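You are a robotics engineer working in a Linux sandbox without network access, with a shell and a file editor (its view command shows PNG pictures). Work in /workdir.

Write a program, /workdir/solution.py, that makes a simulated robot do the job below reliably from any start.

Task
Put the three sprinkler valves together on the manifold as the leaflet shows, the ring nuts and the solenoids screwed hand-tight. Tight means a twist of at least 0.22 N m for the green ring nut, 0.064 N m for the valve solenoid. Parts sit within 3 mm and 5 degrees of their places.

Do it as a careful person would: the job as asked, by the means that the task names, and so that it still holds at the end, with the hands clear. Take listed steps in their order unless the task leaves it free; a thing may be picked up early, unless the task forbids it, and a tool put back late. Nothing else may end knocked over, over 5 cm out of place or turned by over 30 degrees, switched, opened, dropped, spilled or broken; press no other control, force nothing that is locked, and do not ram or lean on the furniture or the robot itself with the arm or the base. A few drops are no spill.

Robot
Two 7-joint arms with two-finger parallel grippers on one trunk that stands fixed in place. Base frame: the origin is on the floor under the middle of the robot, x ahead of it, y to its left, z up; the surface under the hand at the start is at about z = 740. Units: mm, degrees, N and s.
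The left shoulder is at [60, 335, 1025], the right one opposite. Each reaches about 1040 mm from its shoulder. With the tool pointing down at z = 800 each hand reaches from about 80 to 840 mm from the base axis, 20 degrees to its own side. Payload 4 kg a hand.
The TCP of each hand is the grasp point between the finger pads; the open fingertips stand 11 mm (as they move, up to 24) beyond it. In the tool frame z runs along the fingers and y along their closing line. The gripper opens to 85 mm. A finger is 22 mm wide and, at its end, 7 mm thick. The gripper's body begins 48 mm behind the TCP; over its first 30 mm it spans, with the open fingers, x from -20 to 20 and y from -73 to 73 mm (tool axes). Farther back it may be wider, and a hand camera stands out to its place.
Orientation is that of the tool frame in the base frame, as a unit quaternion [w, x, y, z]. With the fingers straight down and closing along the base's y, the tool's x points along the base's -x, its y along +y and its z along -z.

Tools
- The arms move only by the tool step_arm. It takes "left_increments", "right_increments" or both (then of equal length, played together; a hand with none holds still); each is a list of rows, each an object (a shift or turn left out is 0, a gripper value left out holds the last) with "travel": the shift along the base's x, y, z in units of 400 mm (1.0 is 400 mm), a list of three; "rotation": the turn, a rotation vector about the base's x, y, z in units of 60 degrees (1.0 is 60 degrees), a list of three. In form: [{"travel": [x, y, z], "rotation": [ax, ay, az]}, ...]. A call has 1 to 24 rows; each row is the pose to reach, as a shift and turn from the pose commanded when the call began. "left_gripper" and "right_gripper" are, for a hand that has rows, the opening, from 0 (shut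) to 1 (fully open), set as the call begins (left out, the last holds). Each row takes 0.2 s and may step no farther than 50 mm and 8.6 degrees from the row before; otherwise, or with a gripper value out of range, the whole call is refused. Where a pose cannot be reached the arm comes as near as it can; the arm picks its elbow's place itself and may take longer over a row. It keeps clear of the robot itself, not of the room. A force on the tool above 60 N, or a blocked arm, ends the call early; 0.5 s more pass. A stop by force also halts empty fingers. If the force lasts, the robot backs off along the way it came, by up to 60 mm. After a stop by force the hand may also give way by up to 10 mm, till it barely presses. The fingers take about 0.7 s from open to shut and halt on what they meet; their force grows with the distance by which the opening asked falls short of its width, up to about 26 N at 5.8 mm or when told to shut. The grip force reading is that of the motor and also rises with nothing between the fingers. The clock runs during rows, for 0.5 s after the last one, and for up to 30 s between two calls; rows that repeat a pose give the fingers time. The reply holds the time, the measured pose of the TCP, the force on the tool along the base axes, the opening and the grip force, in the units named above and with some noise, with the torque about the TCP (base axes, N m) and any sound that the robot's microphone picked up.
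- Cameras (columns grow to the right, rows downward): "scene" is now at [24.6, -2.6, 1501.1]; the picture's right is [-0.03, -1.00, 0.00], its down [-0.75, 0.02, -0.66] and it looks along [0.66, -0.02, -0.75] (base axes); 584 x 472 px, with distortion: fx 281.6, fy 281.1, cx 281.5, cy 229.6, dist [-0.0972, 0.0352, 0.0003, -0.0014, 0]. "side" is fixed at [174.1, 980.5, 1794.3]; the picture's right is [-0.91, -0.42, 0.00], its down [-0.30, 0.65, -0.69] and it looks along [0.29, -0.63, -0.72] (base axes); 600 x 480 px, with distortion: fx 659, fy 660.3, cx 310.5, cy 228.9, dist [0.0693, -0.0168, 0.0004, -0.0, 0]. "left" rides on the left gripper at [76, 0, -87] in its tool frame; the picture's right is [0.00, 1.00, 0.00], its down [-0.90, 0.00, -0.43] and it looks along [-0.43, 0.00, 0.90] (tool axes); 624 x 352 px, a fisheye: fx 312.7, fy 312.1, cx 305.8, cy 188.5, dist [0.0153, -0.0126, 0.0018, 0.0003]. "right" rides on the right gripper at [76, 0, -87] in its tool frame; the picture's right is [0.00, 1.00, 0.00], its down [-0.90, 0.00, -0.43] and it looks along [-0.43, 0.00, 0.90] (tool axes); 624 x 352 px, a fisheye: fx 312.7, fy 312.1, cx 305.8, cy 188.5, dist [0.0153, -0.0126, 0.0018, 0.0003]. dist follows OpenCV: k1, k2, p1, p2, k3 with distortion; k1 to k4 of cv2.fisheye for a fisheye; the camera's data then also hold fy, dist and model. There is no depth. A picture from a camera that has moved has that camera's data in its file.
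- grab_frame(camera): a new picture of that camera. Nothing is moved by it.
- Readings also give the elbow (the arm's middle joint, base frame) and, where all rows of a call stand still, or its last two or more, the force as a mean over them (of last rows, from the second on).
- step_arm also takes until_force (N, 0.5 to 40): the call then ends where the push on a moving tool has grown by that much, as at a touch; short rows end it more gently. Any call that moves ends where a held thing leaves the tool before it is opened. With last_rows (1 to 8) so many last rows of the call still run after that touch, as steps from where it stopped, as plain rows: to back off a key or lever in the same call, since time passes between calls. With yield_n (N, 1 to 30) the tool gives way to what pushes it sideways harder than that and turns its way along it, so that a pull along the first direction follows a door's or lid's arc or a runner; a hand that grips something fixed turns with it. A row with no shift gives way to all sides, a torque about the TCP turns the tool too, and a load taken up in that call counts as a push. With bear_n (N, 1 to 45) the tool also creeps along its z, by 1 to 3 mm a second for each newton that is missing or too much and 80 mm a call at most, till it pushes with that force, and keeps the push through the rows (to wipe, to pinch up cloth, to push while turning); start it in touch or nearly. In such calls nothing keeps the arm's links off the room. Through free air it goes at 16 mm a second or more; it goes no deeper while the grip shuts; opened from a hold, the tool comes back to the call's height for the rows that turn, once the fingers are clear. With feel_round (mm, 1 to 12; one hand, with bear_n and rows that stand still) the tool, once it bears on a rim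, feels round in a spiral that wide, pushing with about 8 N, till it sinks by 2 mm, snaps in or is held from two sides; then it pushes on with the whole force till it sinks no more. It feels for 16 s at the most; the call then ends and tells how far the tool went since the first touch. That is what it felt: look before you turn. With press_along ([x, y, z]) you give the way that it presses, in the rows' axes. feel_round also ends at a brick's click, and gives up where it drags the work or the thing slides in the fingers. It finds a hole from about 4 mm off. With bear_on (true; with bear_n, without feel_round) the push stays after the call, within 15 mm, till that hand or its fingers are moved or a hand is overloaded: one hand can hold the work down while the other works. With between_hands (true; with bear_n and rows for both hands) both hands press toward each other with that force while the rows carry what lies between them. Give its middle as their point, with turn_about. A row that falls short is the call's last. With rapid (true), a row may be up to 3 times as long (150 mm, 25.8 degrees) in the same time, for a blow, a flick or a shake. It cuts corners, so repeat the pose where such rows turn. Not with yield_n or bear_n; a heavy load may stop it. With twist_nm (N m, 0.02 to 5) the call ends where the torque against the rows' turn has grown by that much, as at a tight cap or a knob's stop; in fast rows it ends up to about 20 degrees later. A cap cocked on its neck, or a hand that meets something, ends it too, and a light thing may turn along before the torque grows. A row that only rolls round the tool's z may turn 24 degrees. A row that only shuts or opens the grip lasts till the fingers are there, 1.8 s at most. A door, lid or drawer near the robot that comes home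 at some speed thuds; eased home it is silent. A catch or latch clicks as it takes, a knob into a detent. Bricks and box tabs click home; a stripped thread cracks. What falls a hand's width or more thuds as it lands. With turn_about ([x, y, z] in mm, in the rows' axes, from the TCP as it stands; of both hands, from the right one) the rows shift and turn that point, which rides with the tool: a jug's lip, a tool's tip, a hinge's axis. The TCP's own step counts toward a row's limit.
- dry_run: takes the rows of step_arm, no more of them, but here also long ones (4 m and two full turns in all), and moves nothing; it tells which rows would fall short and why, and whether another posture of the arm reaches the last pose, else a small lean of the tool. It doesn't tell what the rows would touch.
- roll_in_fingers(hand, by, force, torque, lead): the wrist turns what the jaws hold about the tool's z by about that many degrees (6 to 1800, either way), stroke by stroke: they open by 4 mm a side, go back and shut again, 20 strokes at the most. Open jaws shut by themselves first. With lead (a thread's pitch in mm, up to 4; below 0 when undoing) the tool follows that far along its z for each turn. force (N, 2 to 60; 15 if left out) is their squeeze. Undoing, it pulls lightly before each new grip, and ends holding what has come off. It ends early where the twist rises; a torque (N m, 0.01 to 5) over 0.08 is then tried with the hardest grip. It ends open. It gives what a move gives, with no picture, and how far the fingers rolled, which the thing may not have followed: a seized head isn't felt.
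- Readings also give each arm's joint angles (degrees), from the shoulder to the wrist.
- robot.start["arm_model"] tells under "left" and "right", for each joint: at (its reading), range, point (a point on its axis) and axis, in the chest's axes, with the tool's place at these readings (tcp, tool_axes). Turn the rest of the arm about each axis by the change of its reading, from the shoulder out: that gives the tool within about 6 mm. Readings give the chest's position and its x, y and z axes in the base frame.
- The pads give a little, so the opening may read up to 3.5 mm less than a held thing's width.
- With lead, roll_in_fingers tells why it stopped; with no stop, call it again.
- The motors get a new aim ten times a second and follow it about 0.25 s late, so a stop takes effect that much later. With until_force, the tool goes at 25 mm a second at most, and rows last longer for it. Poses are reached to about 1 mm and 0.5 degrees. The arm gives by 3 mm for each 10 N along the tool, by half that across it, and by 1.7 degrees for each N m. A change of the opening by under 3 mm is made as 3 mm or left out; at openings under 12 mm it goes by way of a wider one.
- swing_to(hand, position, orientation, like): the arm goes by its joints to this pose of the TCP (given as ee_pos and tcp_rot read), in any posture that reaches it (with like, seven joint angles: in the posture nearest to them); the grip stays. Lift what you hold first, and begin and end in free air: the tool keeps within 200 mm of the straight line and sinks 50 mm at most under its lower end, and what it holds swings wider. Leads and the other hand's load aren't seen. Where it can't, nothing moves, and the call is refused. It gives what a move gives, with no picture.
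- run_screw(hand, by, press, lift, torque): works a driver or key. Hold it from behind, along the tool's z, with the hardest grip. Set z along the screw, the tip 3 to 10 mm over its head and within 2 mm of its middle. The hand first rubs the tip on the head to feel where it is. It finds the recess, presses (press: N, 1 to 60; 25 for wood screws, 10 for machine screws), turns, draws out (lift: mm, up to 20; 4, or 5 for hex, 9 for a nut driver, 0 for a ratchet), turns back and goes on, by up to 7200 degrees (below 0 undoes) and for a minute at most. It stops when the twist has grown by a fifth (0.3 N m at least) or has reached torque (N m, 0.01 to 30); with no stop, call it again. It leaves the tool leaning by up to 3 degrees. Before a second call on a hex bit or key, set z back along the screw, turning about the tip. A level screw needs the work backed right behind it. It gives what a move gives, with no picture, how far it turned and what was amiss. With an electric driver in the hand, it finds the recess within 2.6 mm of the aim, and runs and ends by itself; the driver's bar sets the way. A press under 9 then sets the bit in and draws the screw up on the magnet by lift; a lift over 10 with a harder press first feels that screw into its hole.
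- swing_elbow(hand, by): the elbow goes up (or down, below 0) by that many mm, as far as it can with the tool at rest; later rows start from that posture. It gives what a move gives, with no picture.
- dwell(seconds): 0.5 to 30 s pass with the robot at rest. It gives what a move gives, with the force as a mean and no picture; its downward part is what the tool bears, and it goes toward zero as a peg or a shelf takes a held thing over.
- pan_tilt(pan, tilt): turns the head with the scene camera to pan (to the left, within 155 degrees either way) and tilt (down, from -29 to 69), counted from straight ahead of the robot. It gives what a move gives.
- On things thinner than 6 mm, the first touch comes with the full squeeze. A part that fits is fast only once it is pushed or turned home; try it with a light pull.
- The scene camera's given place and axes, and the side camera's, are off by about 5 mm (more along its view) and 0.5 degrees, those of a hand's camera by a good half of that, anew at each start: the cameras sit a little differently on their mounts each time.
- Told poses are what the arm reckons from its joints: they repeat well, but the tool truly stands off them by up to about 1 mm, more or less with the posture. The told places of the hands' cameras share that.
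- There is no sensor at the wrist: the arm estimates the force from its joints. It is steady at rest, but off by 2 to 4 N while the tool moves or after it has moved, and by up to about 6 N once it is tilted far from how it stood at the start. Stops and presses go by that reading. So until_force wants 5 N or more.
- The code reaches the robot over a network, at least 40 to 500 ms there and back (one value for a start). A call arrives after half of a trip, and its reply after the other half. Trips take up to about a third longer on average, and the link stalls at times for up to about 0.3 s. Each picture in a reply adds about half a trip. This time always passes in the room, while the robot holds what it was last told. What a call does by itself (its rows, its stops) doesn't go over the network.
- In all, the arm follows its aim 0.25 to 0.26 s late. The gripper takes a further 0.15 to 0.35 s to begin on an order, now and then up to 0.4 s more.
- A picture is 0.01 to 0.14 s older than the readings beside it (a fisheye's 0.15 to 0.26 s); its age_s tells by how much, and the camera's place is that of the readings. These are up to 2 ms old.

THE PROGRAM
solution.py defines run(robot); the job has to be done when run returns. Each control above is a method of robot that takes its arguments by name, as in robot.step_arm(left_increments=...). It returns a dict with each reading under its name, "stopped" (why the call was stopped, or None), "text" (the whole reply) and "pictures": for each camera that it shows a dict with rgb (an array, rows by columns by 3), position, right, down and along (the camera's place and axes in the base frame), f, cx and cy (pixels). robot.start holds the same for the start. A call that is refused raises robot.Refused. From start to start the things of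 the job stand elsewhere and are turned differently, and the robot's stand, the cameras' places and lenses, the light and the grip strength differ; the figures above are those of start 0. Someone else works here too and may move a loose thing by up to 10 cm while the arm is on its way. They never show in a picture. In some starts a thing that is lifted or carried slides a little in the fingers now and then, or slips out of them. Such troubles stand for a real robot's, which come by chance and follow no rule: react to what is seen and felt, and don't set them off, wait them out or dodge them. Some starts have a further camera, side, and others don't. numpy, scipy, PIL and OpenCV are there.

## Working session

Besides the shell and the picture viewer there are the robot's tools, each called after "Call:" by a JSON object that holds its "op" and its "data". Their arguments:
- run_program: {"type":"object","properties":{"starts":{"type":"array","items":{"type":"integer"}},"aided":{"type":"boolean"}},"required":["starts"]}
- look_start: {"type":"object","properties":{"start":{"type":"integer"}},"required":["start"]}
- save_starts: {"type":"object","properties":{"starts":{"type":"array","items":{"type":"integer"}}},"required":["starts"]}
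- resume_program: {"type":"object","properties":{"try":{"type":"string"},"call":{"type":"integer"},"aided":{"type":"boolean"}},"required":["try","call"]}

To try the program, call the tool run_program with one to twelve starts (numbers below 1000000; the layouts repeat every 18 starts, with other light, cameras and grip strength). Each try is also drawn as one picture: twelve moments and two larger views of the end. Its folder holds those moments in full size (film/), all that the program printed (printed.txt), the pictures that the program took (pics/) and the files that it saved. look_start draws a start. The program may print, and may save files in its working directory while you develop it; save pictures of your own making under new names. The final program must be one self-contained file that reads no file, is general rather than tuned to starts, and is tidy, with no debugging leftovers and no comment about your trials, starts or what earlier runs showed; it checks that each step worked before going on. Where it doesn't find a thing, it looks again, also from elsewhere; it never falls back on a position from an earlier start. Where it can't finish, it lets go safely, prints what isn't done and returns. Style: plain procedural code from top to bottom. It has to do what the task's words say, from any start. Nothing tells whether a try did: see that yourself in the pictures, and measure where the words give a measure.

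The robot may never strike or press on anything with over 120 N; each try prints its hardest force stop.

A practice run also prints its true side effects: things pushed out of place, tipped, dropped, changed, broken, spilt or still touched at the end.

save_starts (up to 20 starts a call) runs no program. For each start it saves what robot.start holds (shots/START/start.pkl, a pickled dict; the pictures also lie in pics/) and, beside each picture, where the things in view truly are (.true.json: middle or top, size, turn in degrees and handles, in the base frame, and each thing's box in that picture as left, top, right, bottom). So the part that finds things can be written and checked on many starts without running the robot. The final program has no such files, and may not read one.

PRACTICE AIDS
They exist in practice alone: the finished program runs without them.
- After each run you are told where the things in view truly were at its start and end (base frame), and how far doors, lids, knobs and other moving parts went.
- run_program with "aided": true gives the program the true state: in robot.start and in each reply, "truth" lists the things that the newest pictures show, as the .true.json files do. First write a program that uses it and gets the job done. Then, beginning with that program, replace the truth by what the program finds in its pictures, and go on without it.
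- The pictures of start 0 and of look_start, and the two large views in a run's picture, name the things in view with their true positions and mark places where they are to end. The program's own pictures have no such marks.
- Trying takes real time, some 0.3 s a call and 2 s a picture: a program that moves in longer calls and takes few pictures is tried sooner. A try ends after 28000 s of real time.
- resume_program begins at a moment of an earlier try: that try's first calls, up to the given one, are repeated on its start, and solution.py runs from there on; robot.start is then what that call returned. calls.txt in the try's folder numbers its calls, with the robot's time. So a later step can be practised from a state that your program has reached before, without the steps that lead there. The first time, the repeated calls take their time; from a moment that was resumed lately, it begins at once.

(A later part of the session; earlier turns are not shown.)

```bash
cd /workdir && cp solution.py dev/final_039.py && sed -n 1,420p solution.py
```

```text
"""Builds up the three sprinkler valves on their manifold, in the leaflet's order.

Lengths are in mm, angles in degrees, places in the robot's base frame. A pose of
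a hand is [x, y, z, yaw, tilt]: the fingers point down, lean by 'tilt' toward the
heading 'yaw', and close across that heading. A step that fails raises
RuntimeError; the robot then looks again and has another go.
"""
from functools import lru_cache
from itertools import islice

import cv2
import numpy as np
from scipy.optimize import least_squares
from scipy.spatial.transform import Rotation

UP = np.array([0.0, 0.0, 1.0])
TABLE = 740.0

# How a colour looks beside the red table: (red, green, yellow, brightness).
COLOURS = {
    "table": (1.0, 0.0, 0.0, 0.0),
    "black": (0.1, 0.0, 0.0, -0.45),
    "shade": (0.85, 0.0, 0.0, -0.65),
    "metal": (0.35, 0.0, 0.0, 0.2),
    "grey": (0.0, 0.0, 0.0, 0.4),
    "white": (0.0, 0.0, 0.0, 0.8),
    "green": (0.0, 1.0, 0.1, -0.1),
    "yellow": (0.0, 0.0, 1.0, 0.6),
    "amber": (0.9, 0.0, 0.9, 0.0),
    "brass": (0.5, 0.0, 0.8, 0.1),
    "wood": (0.2, 0.0, 0.35, 0.6),
}
# Glossy walls that are seen from above mirror the table.
MIRRORING = {"black": "shade", "yellow": "amber"}

# A round thing is a stack of rings: (bottom, top, outer radius, inner radius, colour).
SHAPES = {
    "valve": ((0, 1, 14.1, 0, "black"), (0, 10, 19.6, 14, "black"), (0, 21.3, 22, 19.5, "green")),
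    "diaphragm": ((0, 8, 11, 0, "white"), (8, 11.5, 18.5, 0, "black"), (11.5, 26, 6, 0, "white")),
    "spring": ((0, 1, 6.4, 0, "shade"), (0, 18, 8.5, 6.3, "metal")),
    "bonnet": ((0, 5.5, 18, 11, "grey"), (5.5, 9.5, 22.5, 11, "grey"), (9.5, 22.5, 16.5, 11, "grey"),
               (19, 22.5, 16.5, 0, "grey"), (22.5, 33, 12.5, 7.9, "grey")),
    "nut": ((0, 18, 29, 23.5, "green"), (13.5, 18, 29, 17.8, "green")),
    "solenoid": ((0, 8, 6.5, 0, "brass"), (8, 19, 14, 0, "black"), (19, 25.3, 13.4, 0, "black"),
                 (25.3, 36.3, 13.5, 0, "yellow"), (36.3, 42, 13.4, 0, "black"), (42, 47, 6, 0, "black")),
}
STACK = ("diaphragm", "spring", "bonnet", "nut", "solenoid")
# The leans from upright at which a part can lie on the table: first as it is laid out, then after a fall.
RESTS = {"diaphragm": (0, 45, 131), "spring": (0, 90), "bonnet": (0, 114, 180), "nut": (0, 90, 180), "solenoid": (90, 0, 180)}
# The likeness from which a part is believed even with little bare table round it.
UNMISTAKABLE = {"diaphragm": 0.65, "spring": np.inf, "bonnet": 0.65, "nut": 0.65, "solenoid": 0.45}
VALVE_NAMES = ("FRONT", "BACK", "BEDS")

# The height of each thing's foot in a finished valve, and how far above that a threaded one starts.
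SEAT = {"valve": TABLE + 44.7, "diaphragm": TABLE + 47, "spring": TABLE + 59, "bonnet": TABLE + 60,
        "nut": TABLE + 56, "solenoid": TABLE + 85}
THREAD = {"nut": {"depth": 7.0, "pitch": 3.0, "twist": 0.35}, "solenoid": {"depth": 4.0, "pitch": 2.0, "twist": 0.16}}

# How a standing part is held: its width, the fingertips' height over its foot, and the opening that leaves it on a valve.
GRIP = {"diaphragm": (12.1, 16.5, 18), "spring": (17.1, 8.5, 26), "bonnet": (32.9, 12.5, 47),
        "nut": (58.4, 4.5, 74), "solenoid": (27.6, 16.0, 44)}
# How far a part that is held so can slide down before it is out of the fingers.
PLAY = {"diaphragm": 10, "spring": 10, "bonnet": 10, "nut": 14, "solenoid": 26}
# Where any other part is held: its width there, and how far that is from its foot.
WAIST = {"diaphragm": (37.0, 9.75), "spring": (17.1, 9.0), "bonnet": (45.0, 7.5), "nut": (58.4, 9.0), "solenoid": (27.6, 27.0)}
# The leans between which a hand can come down to the table, and to a solenoid that stands on it.
TABLE_TILTS, SOLENOID_TILTS = (-62.0, 40.0), (-68.0, 54.0)

# The manifold from its middle valve, with the pipe toward +y; the holder from its middle.
VALVE_PITCH = 95.0
BOARD = ((-150, -66), (150, 94), TABLE + 13)
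PIPE = ((-150, 46), (150, 87), TABLE + 52)
HOLDER_SIZE, HOLDER_TOP = (180.0, 50.0), TABLE + 18
HOLES, HOLE_WIDTH = (-60.0, 0.0, 60.0), 17.0

SHOULDER = {"left": np.array([60.0, 335.0, 1025.0]), "right": np.array([60.0, -335.0, 1025.0])}
UPPER_ARM, FOREARM, WRIST = 421.0, 314.0, 309.5
REACH, ELBOW_TOP, EASY_JOINTS = (258.0, 720.0), 1412.0, [0, 30, -30, 80, 0, 80, 0]
PARK = {"left": (350.0, 570.0, 1040.0), "right": (620.0, -370.0, 1040.0)}
MAP_CORNER, MAP_CELL, MAP_SIZE = np.array([0.0, -700.0]), 2.0, (620, 860)

# The robot, its last readings, and all that it has found out.
world = {}


# ---------------------------------------------------------------- geometry

def unit(v):
    return v / (np.linalg.norm(v, axis=-1, keepdims=True) + 1e-12)


def heading(angle):
    return np.array([np.cos(np.radians(angle)), np.sin(np.radians(angle)), 0.0])


def bearing(v):
    return np.degrees(np.arctan2(v[1], v[0]))


def wrapped(angle):
    return (angle + 180) % 360 - 180


def angle_between(a, b):
    return np.degrees(np.arccos(np.clip(a @ b, -1, 1)))


def apart(a, b):
    """Distance between two places, seen from above."""
    return np.hypot(a[0] - b[0], a[1] - b[1])


def at_height(place, z):
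    return np.array([place[0], place[1], z], float)


def turned(yaw):
    return np.column_stack([heading(yaw), heading(yaw + 90), UP])


def frame_along(axis, toward):
    """Columns x, y, z with z along the axis and x as near to 'toward' as it can be."""
    side = unit(np.cross(axis, toward + np.array([1e-6, 2e-6, 3e-6])))
    return np.column_stack([np.cross(side, axis), side, axis])


def grid(half, step):
    """Level shifts that fill a square."""
    x, y = np.meshgrid(*[np.arange(-half, half + step / 2, step)] * 2, indexing="ij")
    return np.column_stack([x.ravel(), y.ravel(), np.zeros(x.size)])


def length(kind):
    return SHAPES[kind][-1][1]


def radius(kind):
    return max(ring[2] for ring in SHAPES[kind])


def leaning(lean, way):
    return np.cos(np.radians(lean)) * UP + np.sin(np.radians(lean)) * heading(way)


def standing(part):
    return part["axis"][2] > 0.99


def fallen(part):
    return abs(angle_between(part["axis"], UP) - RESTS[part["kind"]][0]) > 10


def resting_height(kind, axis):
    """How high a part's middle is over the surface that it lies on."""
    sag = np.hypot(axis[0], axis[1])
    return max(outer * sag - (z - length(kind) / 2) * axis[2]
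               for bottom, top, outer, _, _ in SHAPES[kind] for z in (bottom, top))


def ring_at(kind, points):
    """The ring that each point (from the thing's middle, z along it) lies in, or -1."""
    r, z = np.hypot(points[..., 0], points[..., 1]), points[..., 2] + length(kind) / 2
    index = np.full(r.shape, -1)
    for i, (bottom, top, outer, inner, _) in enumerate(SHAPES[kind]):
        index[(z >= bottom) & (z <= top) & (r < outer - 0.05) & (r >= inner + 0.05 * (inner > 0))] = i
    return index


def hull_points(kind, middle, axis):
    """Points on the rims of a part's rings."""
    rims = [outer * heading(angle) + (z - length(kind) / 2) * UP
            for bottom, top, outer, _, _ in SHAPES[kind] for z in (bottom, top) for angle in range(0, 360, 20)]
    return middle + np.array(rims) @ frame_along(axis, heading(45)).T


# ---------------------------------------------------------------- pictures

def project(view, points):
    q = (points - view["position"]) @ view["axes"].T
    r = np.hypot(q[..., 0], q[..., 1]) + 1e-9
    angle = np.arctan2(r, q[..., 2])
    scale = angle * np.polyval([*view["dist"][3::-1], 1.0], np.minimum(angle, 1.3) ** 2) / r
    return q[..., :2] * scale[..., None] * view["focal"] + view["centre"]


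def on_plane(view, pixels, z):
    """Where the rays through these pixels reach the height z."""
    bent = (np.asarray(pixels, float) - view["centre"]) / view["focal"]
    r = np.linalg.norm(bent, axis=-1, keepdims=True) + 1e-9
    angle = r
    for _ in range(4):
        angle = r / np.polyval([*view["dist"][3::-1], 1.0], angle ** 2)
    ray = np.concatenate([bent / r * np.sin(angle), np.cos(angle)], -1) @ view["axes"]
    return view["position"] + ray * (z - view["position"][2]) / np.minimum(ray[..., 2:], -0.05)


def sample(image, pixels):
    """The image at a list, or a table, of pixels; zero outside it."""
    table = (pixels if pixels.ndim == 3 else pixels[None]).astype(np.float32)
    values = cv2.remap(image, table[..., 0], table[..., 1], cv2.INTER_LINEAR)
    return values if pixels.ndim == 3 else values[0]


def in_sight(view, pixels):
    return sample(view["open"], pixels) > 0.99


def hide(view, mask, points):
    """Clears a mask over the picture where a convex thing shows."""
    ahead = points[unit(points - view["position"]) @ view["axes"][2] > 0.1]
    if len(ahead):
        outline = cv2.convexHull(np.round(project(view, ahead)).astype(np.int32))
        cv2.fillConvexPoly(view[mask], outline, 0)
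        cv2.polylines(view[mask], [outline], True, 0, 5)


def table_colour(rgb):
    image = cv2.GaussianBlur(rgb.astype(np.float32), (0, 0), 1.5) + 4
    red, green, blue = np.moveaxis(image, -1, 0)
    return np.median(image[(red > 1.35 * green) & (green < 1.35 * blue) & (red > 40)], axis=0) - 4


def full_gain(colour):
    return np.sum((np.array(COLOURS[colour]) - COLOURS["table"]) ** 2)


def read_colours(view, table):
    """Adds to a view where it shows bare table, and how much better than that each colour explains a pixel."""
    view["smooth"] = cv2.GaussianBlur(view["rgb"].astype(np.float32), (0, 0), 0.7)
    r, g, b = np.moveaxis(np.log(view["smooth"] * np.float32([150, 84, 78] / table) + 5), -1, 0)
    red = np.clip((r - g - 0.13) / 0.25, 0, 1)
    green = np.clip((g - np.maximum(r, b) - 0.03) / 0.15, 0, 1)
    yellow = np.clip((g - b - 0.12) / 0.55, 0, 1) * (1 - green)
    bare = red * (1 - yellow)
    lighting = (cv2.blur(g * bare, (41, 41)) + 0.02 * np.log(89)) / (cv2.blur(bare, (41, 41)) + 0.02)
    view["look"] = np.dstack([red, green, yellow, np.clip(g - lighting, -0.8, 0.8)]).astype(np.float32)
    misfit = {name: ((view["look"] - np.float32(colour)) ** 2).sum(-1) for name, colour in COLOURS.items()}
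    view["gain"] = {name: misfit["table"] - misfit[name] for name in COLOURS}
    view["bare"], view["tint"], view["floor"] = bare.astype(np.float32), np.dstack([(r - g) / 2, g - b]), TABLE


# ---------------------------------------------------------------- finding things by their colours

@lru_cache(maxsize=None)
def appearance(kind, aspect):
    """A part as seen from 'aspect' degrees off its axis: points by colour, the area of each, and a halo round it."""
    step = radius(kind) / 9
    reach = np.hypot(radius(kind), length(kind) / 2) + 7
    across, depth = np.arange(-reach, reach, step), np.arange(reach, -reach, -0.7)
    eye = np.array([np.sin(np.radians(aspect)), 0.0, np.cos(np.radians(aspect))])
    plane = across[:, None, None] * np.cross(heading(90), eye) + across[None, :, None] * heading(90)
    rings = ring_at(kind, plane[:, :, None] + depth[:, None] * eye)
    first = (rings >= 0).argmax(-1)
    ring = np.take_along_axis(rings, first[..., None], -1)[..., 0]
    surface = plane + depth[first][..., None] * eye
    gap = cv2.distanceTransform((ring < 0).astype(np.uint8), cv2.DIST_L2, 3) * step
    colours = np.array([shape[4] for shape in SHAPES[kind]] + [None])[ring]
    for colour, mirrored in MIRRORING.items():
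        colours[(colours == colour) & (abs(eye[2]) > 0.7) & (ring_at(kind, surface + np.sign(eye[2]) * UP) >= 0)] = mirrored
    patches = [(colour, surface[colours == colour]) for colour in COLOURS if np.any(colours == colour)]
    return patches, step * step, plane[(gap > 3.5) & (gap < 7)]


def match_part(view, kind, middle, axis, shifts):
    """Slides a part about by the shifts, and gives it at the place where it explains the picture best."""
    eye = unit(view["position"] - middle)
    patches, area, halo = appearance(kind, int(round(angle_between(eye, axis) / 6)) * 6)
    frame = frame_along(axis, eye)
    slides = project(view, middle + shifts) - project(view, middle)
    gain = 0
    for colour, points in patches:
        pixels = project(view, middle + points @ frame.T) + slides[:, None]
        gain = gain + (sample(view["gain"][colour], pixels) * sample(view["ground"], pixels)).sum(1)
    place = middle + shifts[gain.argmax()]
    inside = project(view, place + np.vstack([points for _, points in patches]) @ frame.T)
    return {"kind": kind, "at": place, "axis": axis, "floor": view["floor"], "range": np.linalg.norm(view["position"] - place),
            "shown": sample(view["ground"], inside).mean(), "bare": sample(view["bare"], inside).mean(),
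            "likeness": gain.max() / sum(full_gain(colour) * len(points) for colour, points in patches),
            "gain": gain.max() * area, "halo": project(view, place + halo @ frame.T), "free": 1.0}


def blobs(view):
    """Pixels in the middle of the small things on the table, with each thing's radius."""
    height = view["position"][2] - view["floor"]
    seam, size = round(1.5 * view["focal"][0] / height), 2 * int(12 * view["focal"][0] / height) + 1
    pits = cv2.morphologyEx(view["gain"]["shade"], cv2.MORPH_TOPHAT, np.ones((size, size), np.uint8)) > 0.4
    bare = ((view["bare"] > 0.5) & ~pits) | (view["ground"] == 0)
    bare = cv2.erode(bare.astype(np.uint8), np.ones((2 * seam + 1, 2 * seam + 1), np.uint8))
    _, label, stats, _ = cv2.connectedComponentsWithStats(bare, connectivity=4)
    holes = stats[:, cv2.CC_STAT_AREA] < (45 * view["focal"][0] / height) ** 2
    depth = cv2.distanceTransform(((label == 0) | holes[label]).astype(np.uint8), cv2.DIST_L2, 5)
    depth = cv2.GaussianBlur(depth, (0, 0), 1.0) - seam
    v, u = np.nonzero((depth > 1.5) & (depth == cv2.dilate(depth, np.ones((size, size), np.uint8))))
    pixels = np.column_stack([u, v]).astype(float)
    ranges = np.linalg.norm(on_plane(view, pixels, view["floor"]) - view["position"], axis=1)
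    radii = depth[v, u] * ranges / view["focal"][0]
    keep = (radii > 4) & (radii < 36) & (ranges < min(700, 2 * height))
    return zip(pixels[keep], radii[keep])


def rests(kind):
    return RESTS[kind] if kind in world["upset"] else RESTS[kind][:1]


def match_resting(view, kind, pixel, lean):
    """The best match for a part that lies on the table near a pixel, with this lean in any direction."""
    middle = on_plane(view, pixel, view["floor"] + resting_height(kind, leaning(lean, 0)))
    guesses = [match_part(view, kind, middle, leaning(lean, way), grid(9, 3)) for way in range(0, 360 if lean % 180 else 1, 15)]
    best = max(guesses, key=lambda guess: guess["gain"])
    return match_part(view, kind, best["at"], best["axis"], grid(3, 0.75))


def stands_free(view, part, neighbours):
    """The share of bare table round a part, leaving out where its neighbours show."""
    view["around"] = view["ground"].copy()
    for neighbour in (known for known in neighbours if known is not part):
        hide(view, "around", hull_points(neighbour["kind"], neighbour["at"], neighbour["axis"]))
    weight = sample(view["around"], part["halo"])
    return np.sum(weight * (sample(view["bare"], part["halo"]) > 0.4)) / max(weight.sum(), 0.5 * len(weight))


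def find_parts(view, kinds):
    """The loose parts of these kinds that a picture shows with bare table, or other parts, all round them."""
    found, parts = [], []
    for pixel, size in blobs(view):
        guesses = [match_resting(view, kind, pixel, lean) for kind in kinds for lean in rests(kind)
                   if (0.2 if (kind, lean) == ("nut", 90) else 0.4) < size / radius(kind) < 1.7]
        found += sorted(guesses, key=lambda guess: guess["gain"])[-1:]
    for part in sorted(found, key=lambda part: -part["gain"]):
        whole = part["shown"] > (0.97 if part["kind"] == "spring" else 0.7) - 0.2 * (part["kind"] in world["upset"])
        if part["likeness"] > 0.25 and whole and all(apart(part["at"], known["at"]) > 25 for known in parts):
            parts.append(part)
    neighbours = [part for part in parts if part["likeness"] > 0.4 and stands_free(view, part, []) > 0.75]
    parts = [{**part, "free": stands_free(view, part, neighbours)} for part in parts]
    return [part for part in parts if part["free"] > (0.62 if part["likeness"] > UNMISTAKABLE[part["kind"]] else 0.85)]


def stack_colours(place, count, rays):
    """The colour that each ray first meets on a valve with 'count' parts on it; not a number where it misses."""
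    colours, nearest = np.full((len(rays), 4), np.nan), np.full(len(rays), rays.shape[1])
    for kind in ("valve",) + STACK[:count]:
        rings = ring_at(kind, rays - at_height(place, SEAT[kind] + length(kind) / 2))
        first = (rings >= 0).argmax(1)
        ring = rings[np.arange(len(rays)), first]
        shows = (ring >= 0) & (first < nearest)
        colours[shows], nearest[shows] = np.array([COLOURS[shape[4]] for shape in SHAPES[kind]])[ring[shows]], first[shows]
    return colours


def presence(view, place, kind):
    """Near 0 where the valve at a place looks as it does before it gets this part, and near 1 where it has got it."""
    targets = at_height(place, TABLE + 70) + grid(45, 1.5)
    rays = targets[:, None] + unit(targets - view["position"])[:, None] * np.arange(-72, 32, 0.8)[:, None]
    before, after = (stack_colours(place, STACK.index(kind) + more, rays) for more in (0, 1))
    pixels = project(view, targets)
    telling = in_sight(view, pixels) & (np.nansum((after - before) ** 2, axis=1) > 0.1)
    change, seen = (after - before)[telling], (sample(view["look"], pixels) - before)[telling]
    return np.median(np.sum(seen * change, axis=1) / np.sum(change ** 2, axis=1)) if telling.sum() > 15 else 0.0


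def pattern(name):
    """Patches of colour that the manifold or the holder shows from above: (colour, height, points)."""
    if name == "manifold":
        valves = []
        for valve, count in enumerate(world["built"]):
            colour, z, size = (3 * [("green", 60, 22)] + [("grey", 72, 16)] + 2 * [("green", 72, 24)])[count]
            ring = np.array([(valve - 1) * VALVE_PITCH * heading(0) + size * heading(angle) for angle in range(0, 360, 20)])
            valves.append((colour, TABLE + z, ring[:, :2]))
        return valves + [("white", TABLE + 45, np.array([(x, y) for x in range(-130, 131, 20) for y in (57, 75)])),
                         ("wood", BOARD[2], np.array([(x, y) for x in (-135, -48, 48, 135) for y in (-55, -40, -25)]))]
    top = [(x, y) for x in range(-84, 85, 12) for y in (-19, 19)] + [(x, 0) for x in (-84, -30, 30, 84)]
    around = [(x, y) for x in range(-84, 85, 24) for y in (-34, 34)] + [(x, y) for x in (-99, 99) for y in range(-18, 19, 6)]
    return [("wood", HOLDER_TOP, np.array(top)), ("table", TABLE + 9, np.array(around))]


def from_above(views, colour, places):
    """How much the views agree, from 0 to 1, that these places have that colour."""
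    total, weight = 0.0, 1e-6
    for view in views:
        pixels = project(view, places)
        value = view["bare"] if colour == "table" else np.clip(view["gain"][colour] / full_gain(colour), 0, 1)
        trust = in_sight(view, pixels) * unit(view["position"] - places)[..., 2] ** 6
        total, weight = total + trust * sample(value.astype(np.float32), pixels), weight + trust
    return (total / weight).astype(np.float32)


def find_fixture(views, name, centre, half, cell, yaws):
    """Searches a square for the manifold or the holder; gives its place, its yaw and how well it fits."""
    shifts = grid(half, cell)
    places = (at_height(centre, 0) + shifts).reshape(2 * [int(np.sqrt(len(shifts)))] + [3])
    layers = [(from_above(views, colour, places + z * UP), points) for colour, z, points in pattern(name)]
    best, pad, room = {"fit": -1.0}, int(175 / cell), np.ones(places.shape[:2], np.float32)
    if name == "holder":
        across = (places - world["manifold"]["at"]) @ turned(world["manifold"]["yaw"])
        room[(abs(across[..., 0]) < BOARD[1][0]) & (across[..., 1] > BOARD[0][1]) & (across[..., 1] < BOARD[1][1])] = 0
    for yaw in yaws:
        score = room
        for layer, points in layers:
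            kernel = np.zeros((2 * pad + 1, 2 * pad + 1), np.float32)
            np.add.at(kernel, tuple(np.round(points @ turned(yaw)[:2, :2].T / cell).astype(int).T + pad), 1 / len(points))
            score = score * cv2.filter2D(layer, -1, kernel, borderType=cv2.BORDER_CONSTANT)
        score = cv2.GaussianBlur(score, (0, 0), 1.0)
        fit = max(score.max(), 0.0) ** (1 / len(layers))
        if fit > best["fit"]:
            best = {"at": places.reshape(-1, 3)[score.argmax()], "yaw": yaw, "fit": fit}
    return best


# ---------------------------------------------------------------- fine measuring by edges

def rectangle(x, half_x, half_y, count):
    """Points and tangents along the sides of a level rectangle."""
    along = np.linspace(-0.85, 0.85, count)[:, None]
    ex, ey = heading(0), heading(90)
    return ([(x * ex + along * half_x * ex + side * half_y * ey, ex) for side in (-1, 1)]
            + [(x * ex + along * half_y * ey + side * half_x * ex, ey) for side in (-1, 1)])


@lru_cache(maxsize=None)
def creases(kind):
```

```bash
cd /workdir && sed -n 420,820p solution.py
```

```text
def creases(kind):
    """The circles, as (radius, height), along which a round thing's surface bends or changes its colour."""
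    colours, circles = [ring[4] for ring in SHAPES[kind]] + [None], []
    for r, z in {(r, z) for bottom, top, outer, inner, _ in SHAPES[kind] for r in (outer, inner) for z in (bottom, top) if r}:
        beside = np.array([[r + out, 0, z + up - length(kind) / 2] for out in (-0.3, 0.3) for up in (-0.3, 0.3)])
        a, b, c, d = (colours[ring] for ring in ring_at(kind, beside))
        if (a, b) != (c, d) and (a, c) != (b, d):
            circles.append((r, z))
    return sorted(circles)


def edges(kind, eye):
    """The edges that show from 'eye', as points and tangents in the thing's own frame."""
    if kind == "holder":
        lines = rectangle(0, HOLDER_SIZE[0] / 2, HOLDER_SIZE[1] / 2, 30)
        for x in HOLES:
            lines += rectangle(x, HOLE_WIDTH / 2, HOLE_WIDTH / 2, 6)
    else:
        lines = []
        for bottom, top, outer, _, _ in SHAPES[kind]:
            graze = np.degrees(np.arccos(min(1.0, outer / (np.hypot(eye[0], eye[1]) + 1e-9))))
            heights = (np.arange(bottom + 1, top - 0.9, 1.5) - length(kind) / 2)[:, None] * UP
            lines += [(outer * heading(bearing(eye) + side * graze) + heights, UP) for side in (-1, 1)]
        outward = np.array([heading(angle) for angle in np.arange(0, 360, 7.5)])
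        lines += [(r * outward + (z - length(kind) / 2) * UP, np.cross(UP, outward)) for r, z in creases(kind)]
    points = np.vstack([line for line, _ in lines])
    tangents = np.vstack([np.broadcast_to(tangent, line.shape) for line, tangent in lines])
    if kind == "holder":
        return points, tangents
    shown = (ring_at(kind, points[:, None] + unit(eye - points)[:, None] * np.arange(0.7, 60, 0.7)[:, None]) < 0).all(1)
    return points[shown], tangents[shown]


def edges_in_view(view, kind, middle, frame):
    """A thing's edges that a picture shows: points in the thing's frame, their pixels and their normals."""
    points, tangents = edges(kind, (view["position"] - middle) @ frame)
    pixels = project(view, middle + points @ frame.T)
    along = unit(project(view, middle + (points + 0.1 * tangents) @ frame.T) - pixels)
    shown = in_sight(view, pixels)
    return points[shown], pixels[shown], along[shown, ::-1] * [1, -1]


def strongest_edges(view, pixels, normals, span):
    """The strongest edge along each normal within 'span' pixels, and whether there is one."""
    steps = np.arange(-span - 0.75, span + 0.76, 0.25)
    line = pixels[:, None] + steps[:, None] * normals[:, None]
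    values = sum(sample(view["smooth"], line + k * normals[:, None, ::-1] * [1, -1]) for k in (-1, 0, 1)) / 3
    slope = np.linalg.norm(values[:, 6:] - values[:, :-6], axis=2)
    peak, rows = np.clip(slope.argmax(1), 1, slope.shape[1] - 2), np.arange(len(pixels))
    before, top, after = slope[rows, peak - 1], slope[rows, peak], slope[rows, peak + 1]
    offset = steps[peak + 3] + 0.25 * np.clip(0.5 * (before - after) / (before - 2 * top + after - 1e-9), -1, 1)
    return pixels + offset[:, None] * normals, (top >= before) & (top >= after) & (top > 5)


def best_shift(view, kind, middle, frame, shifts):
    """The shift that lays a thing's edges best on the picture's, and how strong these are."""
    _, pixels, normals = edges_in_view(view, kind, middle, frame)
    if len(pixels) < 15:
        return np.zeros(3), 0.0
    moved = pixels + (project(view, middle + shifts) - project(view, middle))[:, None]
    ahead, behind = (np.log(sample(view["smooth"], moved + side * normals) + 20) for side in (1, -1))
    strength = np.minimum(np.linalg.norm(ahead - behind, axis=2), 0.35).mean(1)
    return shifts[strength.argmax()], strength.max()


def fit_edges(kind, views, place, start, spans):
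    """Adjusts the values 'start' till the edges fit; place(values, view) gives the view, the thing's middle and its frame.

    Gives the values and the share of the edges that were found where they belong.
    """
    values = np.array(start, float)
    for span in spans:
        pairs, expected = [], 0
        for view in views:
            seen, middle, frame = place(values, view)
            points, pixels, normals = edges_in_view(seen, kind, middle, frame)
            if len(points):
                pixels, found = strongest_edges(seen, pixels, normals, span)
                pairs.append((view, points[found], pixels[found], normals[found]))
                expected += len(points)
        if sum(len(pair[1]) for pair in pairs) < 15:
            return values, 0.0

        def misses(trial):
            out = [0.03 * (trial - start)]
            for view, points, pixels, normals in pairs:
                seen, middle, frame = place(trial, view)
                out.append(((project(seen, middle + points @ frame.T) - pixels) * normals).sum(1))
            return np.concatenate(out)

        result = least_squares(misses, values, loss="cauchy", f_scale=span / 4, max_nfev=15)
        values = result.x
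    return values, np.sum(abs(result.fun[len(values):]) < 0.9) / expected


def measure(view, kind, middle, axis, within):
    """Measures a round thing at a known height; gives its middle, its axis and the share of its edges found."""
    def place(values, seen):
        return seen, middle + [*values[:2], 0], turned(values[2]) @ frame

    frame = frame_along(axis, heading(45))
    shift, _ = best_shift(view, kind, middle, frame, grid(within, 0.5))
    values, share = fit_edges(kind, [view], place, [*shift[:2], 0], (2, 2, 1.5) if abs(axis[2]) > 0.99 else (4, 3, 2, 1.5))
    return middle + [*values[:2], 0], turned(values[2]) @ axis, share


def coil_axis(view, middle):
    """The axis of a lying spring: the picture changes most along it, and least along the coils."""
    def change(points, way):
        ahead, behind = (sample(view["smooth"], project(view, points + side * 0.7 * heading(way))) for side in (1, -1))
        return np.abs(ahead - behind).mean()

    top = middle + grid(4, 0.5) + 0.8 * radius("spring") * unit(view["position"] - middle)
    return heading(max(range(0, 180, 5), key=lambda way: change(top, way) / (change(top, way + 90) + 1)))


def measure_loose(view, part):
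    """A loose part as measured by its edges, with how well it then fits the picture; 0 where they don't show."""
    kind, middle, axis, share = part["kind"], part["at"], part["axis"], 1.0
    if kind == "spring" and not standing(part):
        axis = coil_axis(view, middle)
    else:
        middle, axis, share = measure(view, kind, middle, axis, 2.5)
    _, strength = best_shift(view, kind, middle, frame_along(axis, heading(45)), grid(1, 0.5))
    fit = part["gain"] * strength ** (0.5 if kind == "spring" else 1.5) * (1.12 if standing(part) else 1)
    return {**part, "at": middle, "axis": axis, "fit": fit if share > 0.3 else 0.0}


def remounted(view, error):
    """The view from a camera that sits off its told place by error[:3] and is turned by error[3:], in its own axes."""
    return {**view, "position": view["position"] + error[:3] @ view["axes"],
            "axes": Rotation.from_rotvec(error[3:6], degrees=True).as_matrix() @ view["axes"]}


# ---------------------------------------------------------------- the hands and the room they need

def command(name, **arguments):
    world["reply"] = getattr(world["robot"], name)(**arguments)
    return world["reply"]


def reading(hand, name):
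    return np.array(world["reply"][f"{hand}_{name}"], float)


def opening(hand):
    return float(world["reply"][f"{hand}_grip_width"])


def load_of(hand):
    """The part that a hand holds, or None."""
    return world["held"] if world["held"] and world["held"]["hand"] == hand else None


def other(hand):
    return "right" if hand == "left" else "left"


def tool(hand):
    """The measured place and frame of a hand."""
    return reading(hand, "ee_pos"), Rotation.from_quat(np.roll(reading(hand, "tcp_rot"), -1)).as_matrix()


def tool_frame(yaw, tilt):
    sin, cos = np.sin(np.radians(tilt)), np.cos(np.radians(tilt))
    return np.column_stack([-cos * heading(yaw) - sin * UP, heading(yaw + 90), sin * heading(yaw) - cos * UP])


def pose_of(hand):
    position, frame = tool(hand)
    yaw = bearing(frame[:, 1]) - 90
    return np.array([*position, yaw, np.degrees(np.arctan2(frame[:, 2] @ heading(yaw), -frame[2, 2]))])


def shifted(pose, shift):
    return pose + [*shift, 0, 0]


def facing(hand, place, roll):
    """The yaw at which the wrist has this roll over a place; its roll runs from 5 to 355."""
    return bearing(at_height(place, 0) - SHOULDER[hand]) + roll


def finger_tip(width):
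    return np.interp(width, (0, 29, 45, 59, 74, 85), (24.3, 23.7, 22.0, 19.1, 15.0, 10.9))


@lru_cache(maxsize=None)
def hand_blocks(width):
    """The hand as blocks of points in the tool frame; the first six are the fingers."""
    tip, half = finger_tip(width), width / 2
    boxes = [((-11, half, tip - 38), (11, half + 7.5, tip), 4),
             ((-14, half + 2, tip - 50), (14, half + 20, tip - 28), 7),
             ((-20, half + 4, -80), (20, 47 + 0.31 * width, tip - 45), 10),
             ((-42, 0, -140), (42, 45, -75), 15), ((60, 0, -120), (102, 17, -78), 12),
             ((-60, 0, -175), (80, 48, -135), 16), ((-50, 0, -340), (50, 50, -175), 25)]
    blocks = []
    for low, high, step in boxes:
        ticks = [np.linspace(a, b, int(np.ceil((b - a) / step)) + 1) for a, b in zip(low, high)]
        points = np.stack(np.meshgrid(*ticks), -1).reshape(-1, 3)
        blocks += [points, points * [1, -1, 1]]
    return blocks


def hand_points(width, held=None):
    """Points all over a hand and what it holds, in the tool frame."""
    load = [hull_points(held["kind"], held["at"], held["axis"])] if held else []
    return np.vstack(hand_blocks(int(round(width))) + load)


def arm_joints(hand, pose):
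    """Where the shoulder, the elbow, the wrist and the TCP of an arm are, with its elbow up."""
    line = pose[:3] - WRIST * tool_frame(*pose[3:])[:, 2] - SHOULDER[hand]
    reach, side = np.linalg.norm(line), unit(np.cross(UP, line))
    along = (UPPER_ARM ** 2 - FOREARM ** 2 + reach ** 2) / (2 * reach)
    elbow = unit(line) * along + np.cross(unit(line), side) * np.sqrt(max(UPPER_ARM ** 2 - along ** 2, 0))
    return np.array([SHOULDER[hand], SHOULDER[hand] + elbow, SHOULDER[hand] + line, pose[:3]])


def posture(hand, pose):
    """An arm with its elbow up: its reach, the twist, bend and roll of its wrist, and the elbow's height."""
    frame, (shoulder, elbow, wrist, _) = tool_frame(*pose[3:]), arm_joints(hand, pose)
    forearm, side = unit(wrist - elbow), unit(np.cross(UP, wrist - shoulder))
    hinge = unit(np.cross(forearm, frame[:, 2]))
    roll = np.degrees(np.arctan2(np.cross(frame[:, 1], hinge) @ frame[:, 2], hinge @ frame[:, 1])) % 360
    return np.linalg.norm(wrist - shoulder), angle_between(side, hinge), angle_between(forearm, frame[:, 2]), roll, elbow[2]


def resting_pose(hand):
    return np.array([*PARK[hand], facing(hand, PARK[hand], 180), 0])


@lru_cache(maxsize=None)
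def rest_of_robot(hand):
    """Points along the trunk, and along the other arm at its rest."""
    joints = np.vstack([at_height(SHOULDER[other(hand)], TABLE), arm_joints(other(hand), resting_pose(other(hand)))])
    return np.vstack([np.linspace(joints[:-1], joints[1:], 12).reshape(-1, 3), np.linspace(TABLE * UP, 1550 * UP, 20)])


def elbow_room(hand, pose):
    """How much nearer an arm in this pose could come to the rest of the robot."""
    joints = arm_joints(hand, pose)
    links = np.linspace(joints[:-1], joints[1:], 9).reshape(-1, 1, 3)
    return np.sqrt(np.sum((links - rest_of_robot(hand)) ** 2, axis=-1).min()) - 130


def pulled_in(hand, pose):
    """The pose, moved toward or away from the shoulder till the arm spans it."""
    line = pose[:3] - WRIST * tool_frame(*pose[3:])[:, 2] - SHOULDER[hand]
    limits = [np.sqrt(max(reach ** 2 - line[2] ** 2, 150 ** 2)) for reach in (REACH[0] + 1, REACH[1] - 1)]
    out = np.hypot(line[0], line[1])
    return shifted(pose, (np.clip(out, *limits) - out) * unit(at_height(line, 0)))


def can_reach(hand, pose):
    """Whether an arm reaches a pose, leaning into it from upright, with some room left in its joints."""
    if not (REACH[0] + 4 < posture(hand, pose)[0] < REACH[1] - 4 and elbow_room(hand, shifted(pose, 30 * UP)) > 0):
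        return False
    for tilt in np.linspace(pose[4], 0, 1 + int(abs(pose[4]) / 15)):
        _, twist, bend, roll, _ = posture(hand, pulled_in(hand, np.array([*pose[:4], tilt])))
        if not (twist < 120 and 12 + twist / 8 < bend < 97 and 30 < roll < 330):
            return False
    return True


# ---------------------------------------------------------------- a map of heights

def cell_of(points):
    cells = np.round((np.asarray(points)[..., :2] - MAP_CORNER) / MAP_CELL).astype(int)
    return tuple(np.moveaxis(np.clip(cells, 0, np.array(MAP_SIZE) - 1), -1, 0))


@lru_cache(maxsize=None)
def map_places():
    x, y = np.meshgrid(*[np.arange(size) * MAP_CELL for size in MAP_SIZE], indexing="ij")
    return np.dstack([x + MAP_CORNER[0], y + MAP_CORNER[1], np.full(MAP_SIZE, TABLE)])


def footprint(points):
    """The map's cells under a convex thing."""
    mask = np.zeros(MAP_SIZE, np.uint8)
    cv2.fillConvexPoly(mask, cv2.convexHull(np.column_stack(cell_of(points)[::-1]).astype(np.int32)), 1)
    return mask > 0


def grown(layer, margin):
    size = 2 * int(round(margin / MAP_CELL)) + 1
    return cv2.dilate(layer.astype(np.float32), cv2.getStructuringElement(cv2.MORPH_ELLIPSE, (size, size)))


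def shrunk(layer, margin):
    return -grown(-layer.astype(np.float32), margin)


def on_fixture(name, x, y, z):
    """A point given in the frame of the manifold or the holder."""
    return at_height(world[name]["at"] + turned(world[name]["yaw"]) @ [x, y, 0], z)


def valve_place(valve, z):
    return on_fixture("manifold", (valve - 1) * VALVE_PITCH, 0, z)


def block(name, low, high, top):
    return np.array([on_fixture(name, x, y, z) for x in np.linspace(low[0], high[0], 5) for y in (low[1], high[1])
                     for z in (TABLE, top)])


def fixtures():
    """The manifold, with what is built on it, and the holder: as convex sets of points."""
    half = np.array(HOLDER_SIZE) / 2
    solids = [block("manifold", *BOARD), block("manifold", *PIPE), block("holder", -half, half, HOLDER_TOP)]
    for valve, count in enumerate(world["built"]):
        x = (valve - 1) * VALVE_PITCH
        solids.append(block("manifold", (x - 16, -55), (x + 16, 50), TABLE + 48))
        solids.append(np.array([valve_place(valve, TABLE + z) + 26 * heading(angle)
                                for angle in range(0, 360, 20) for z in (0, 66)]))
        solids += [hull_points(kind, valve_place(valve, SEAT[kind] + length(kind) / 2), UP) for kind in STACK[:count]]
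    return solids


def room_heights():
    """The heights of what is neither a part nor a fixture: the walls, the leaflet and odds and ends."""
    seen = grown(shrunk(world["bare"], 4), 4).astype(np.uint8)
    _, label, stats, _ = cv2.connectedComponentsWithStats(seen, connectivity=4)
    seen = label == 1 + stats[1:, cv2.CC_STAT_AREA].argmax()
    rows, columns = (np.nonzero(count > 0.2 * count.max())[0] for count in (seen.sum(1), seen.sum(0)))
    top = np.zeros(MAP_SIZE, bool)
    top[rows[0]:rows[-1] + 1, columns[0]:columns[-1] + 1] = True
    unknown = grown(shrunk(top & ~seen, 8), 8).astype(np.uint8)
    heights = np.where(unknown, TABLE + 55, TABLE).astype(np.float32)
    count, label, stats, _ = cv2.connectedComponentsWithStats(unknown)
    for patch in (label == i for i in range(1, count) if stats[i, cv2.CC_STAT_AREA] * MAP_CELL ** 2 > 25000):
        front = shrunk(np.where(patch.any(0), patch.argmax(0), MAP_SIZE[0])[None], 40)
        behind = (np.arange(MAP_SIZE[0])[:, None] - front) * MAP_CELL
        heights[patch], top[patch] = TABLE + np.minimum(275, 15 + 2.2 * behind[patch]), False
    heights[rows[-1] + int(16 / MAP_CELL):] = heights[:, :max(columns[0] - int(60 / MAP_CELL), 0)] = 2000
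    return heights, top


def solid_heights(solids, heights):
    """A map of heights, raised to the tops of these convex things."""
    heights = heights.copy()
    for points in solids:
        np.maximum(heights, points[:, 2].max(), out=heights, where=footprint(points))
    return heights


def height_map(hand, without=None, berth=150):
    """The top of everything that a hand must keep clear of, the other hand at its rest included."""
    if "room" not in world:
        return np.full(MAP_SIZE, TABLE + 275, np.float32)
    loose = [hull_points(part["kind"], part["at"], part["axis"]) for part in world["parts"] if part is not without]
    column = np.array([PARK[other(hand)] + berth * heading(angle) + 500 * UP for angle in range(0, 360, 30)])
    return solid_heights(fixtures() + loose + [column], world["room"])


def headroom(heights, points, pose):
    """How far a hand at this pose could still sink."""
    placed = pose[:3] + points @ tool_frame(*pose[3:]).T
    return np.min(placed[:, 2] - heights[cell_of(placed)])


# ---------------------------------------------------------------- moving

def between(start, end, step):
    """Poses along a straight line, the start left out."""
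    change = end - start
    count = int(max(1, np.ceil(np.linalg.norm(change[:3]) / step), np.ceil(np.linalg.norm(change[3:]) / 7.5)))
    return [start + change * k / count for k in range(1, count + 1)]


def rows_for(hand, poses):
    """The rows that lead a hand through these poses; their turns go on past half a turn."""
    (position, frame), rows, turn = tool(hand), [], np.zeros(3)
    for pose in poses:
        short = Rotation.from_matrix(tool_frame(*pose[3:]) @ frame.T).as_rotvec(degrees=True)
        long = short - 360 * unit(short)
        turn = short if np.linalg.norm(short - turn) <= np.linalg.norm(long - turn) else long
        rows.append({"travel": ((pose[:3] - position) / 400).tolist(), "rotation": (turn / 60).tolist()})
    return rows


def still_rows(count):
    return [{"travel": [0, 0, 0], "rotation": [0, 0, 0]}] * count


def step(hand, rows, **options):
    """One call of step_arm; notes when a held part has gone."""
    reply = command("step_arm", **{f"{hand}_increments": rows}, **options)
    held = load_of(hand)
    if held and opening(hand) < held["width"] - 4:
        world["held"], world["lost"] = None, {**held, "place": tool(hand)[0]}
        raise RuntimeError(f"the {held['kind']} slipped out of the fingers")
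    return reply


def set_grip(hand, width):
    step(hand, still_rows(4), **{f"{hand}_gripper": min(width / 85, 1.0)})
```

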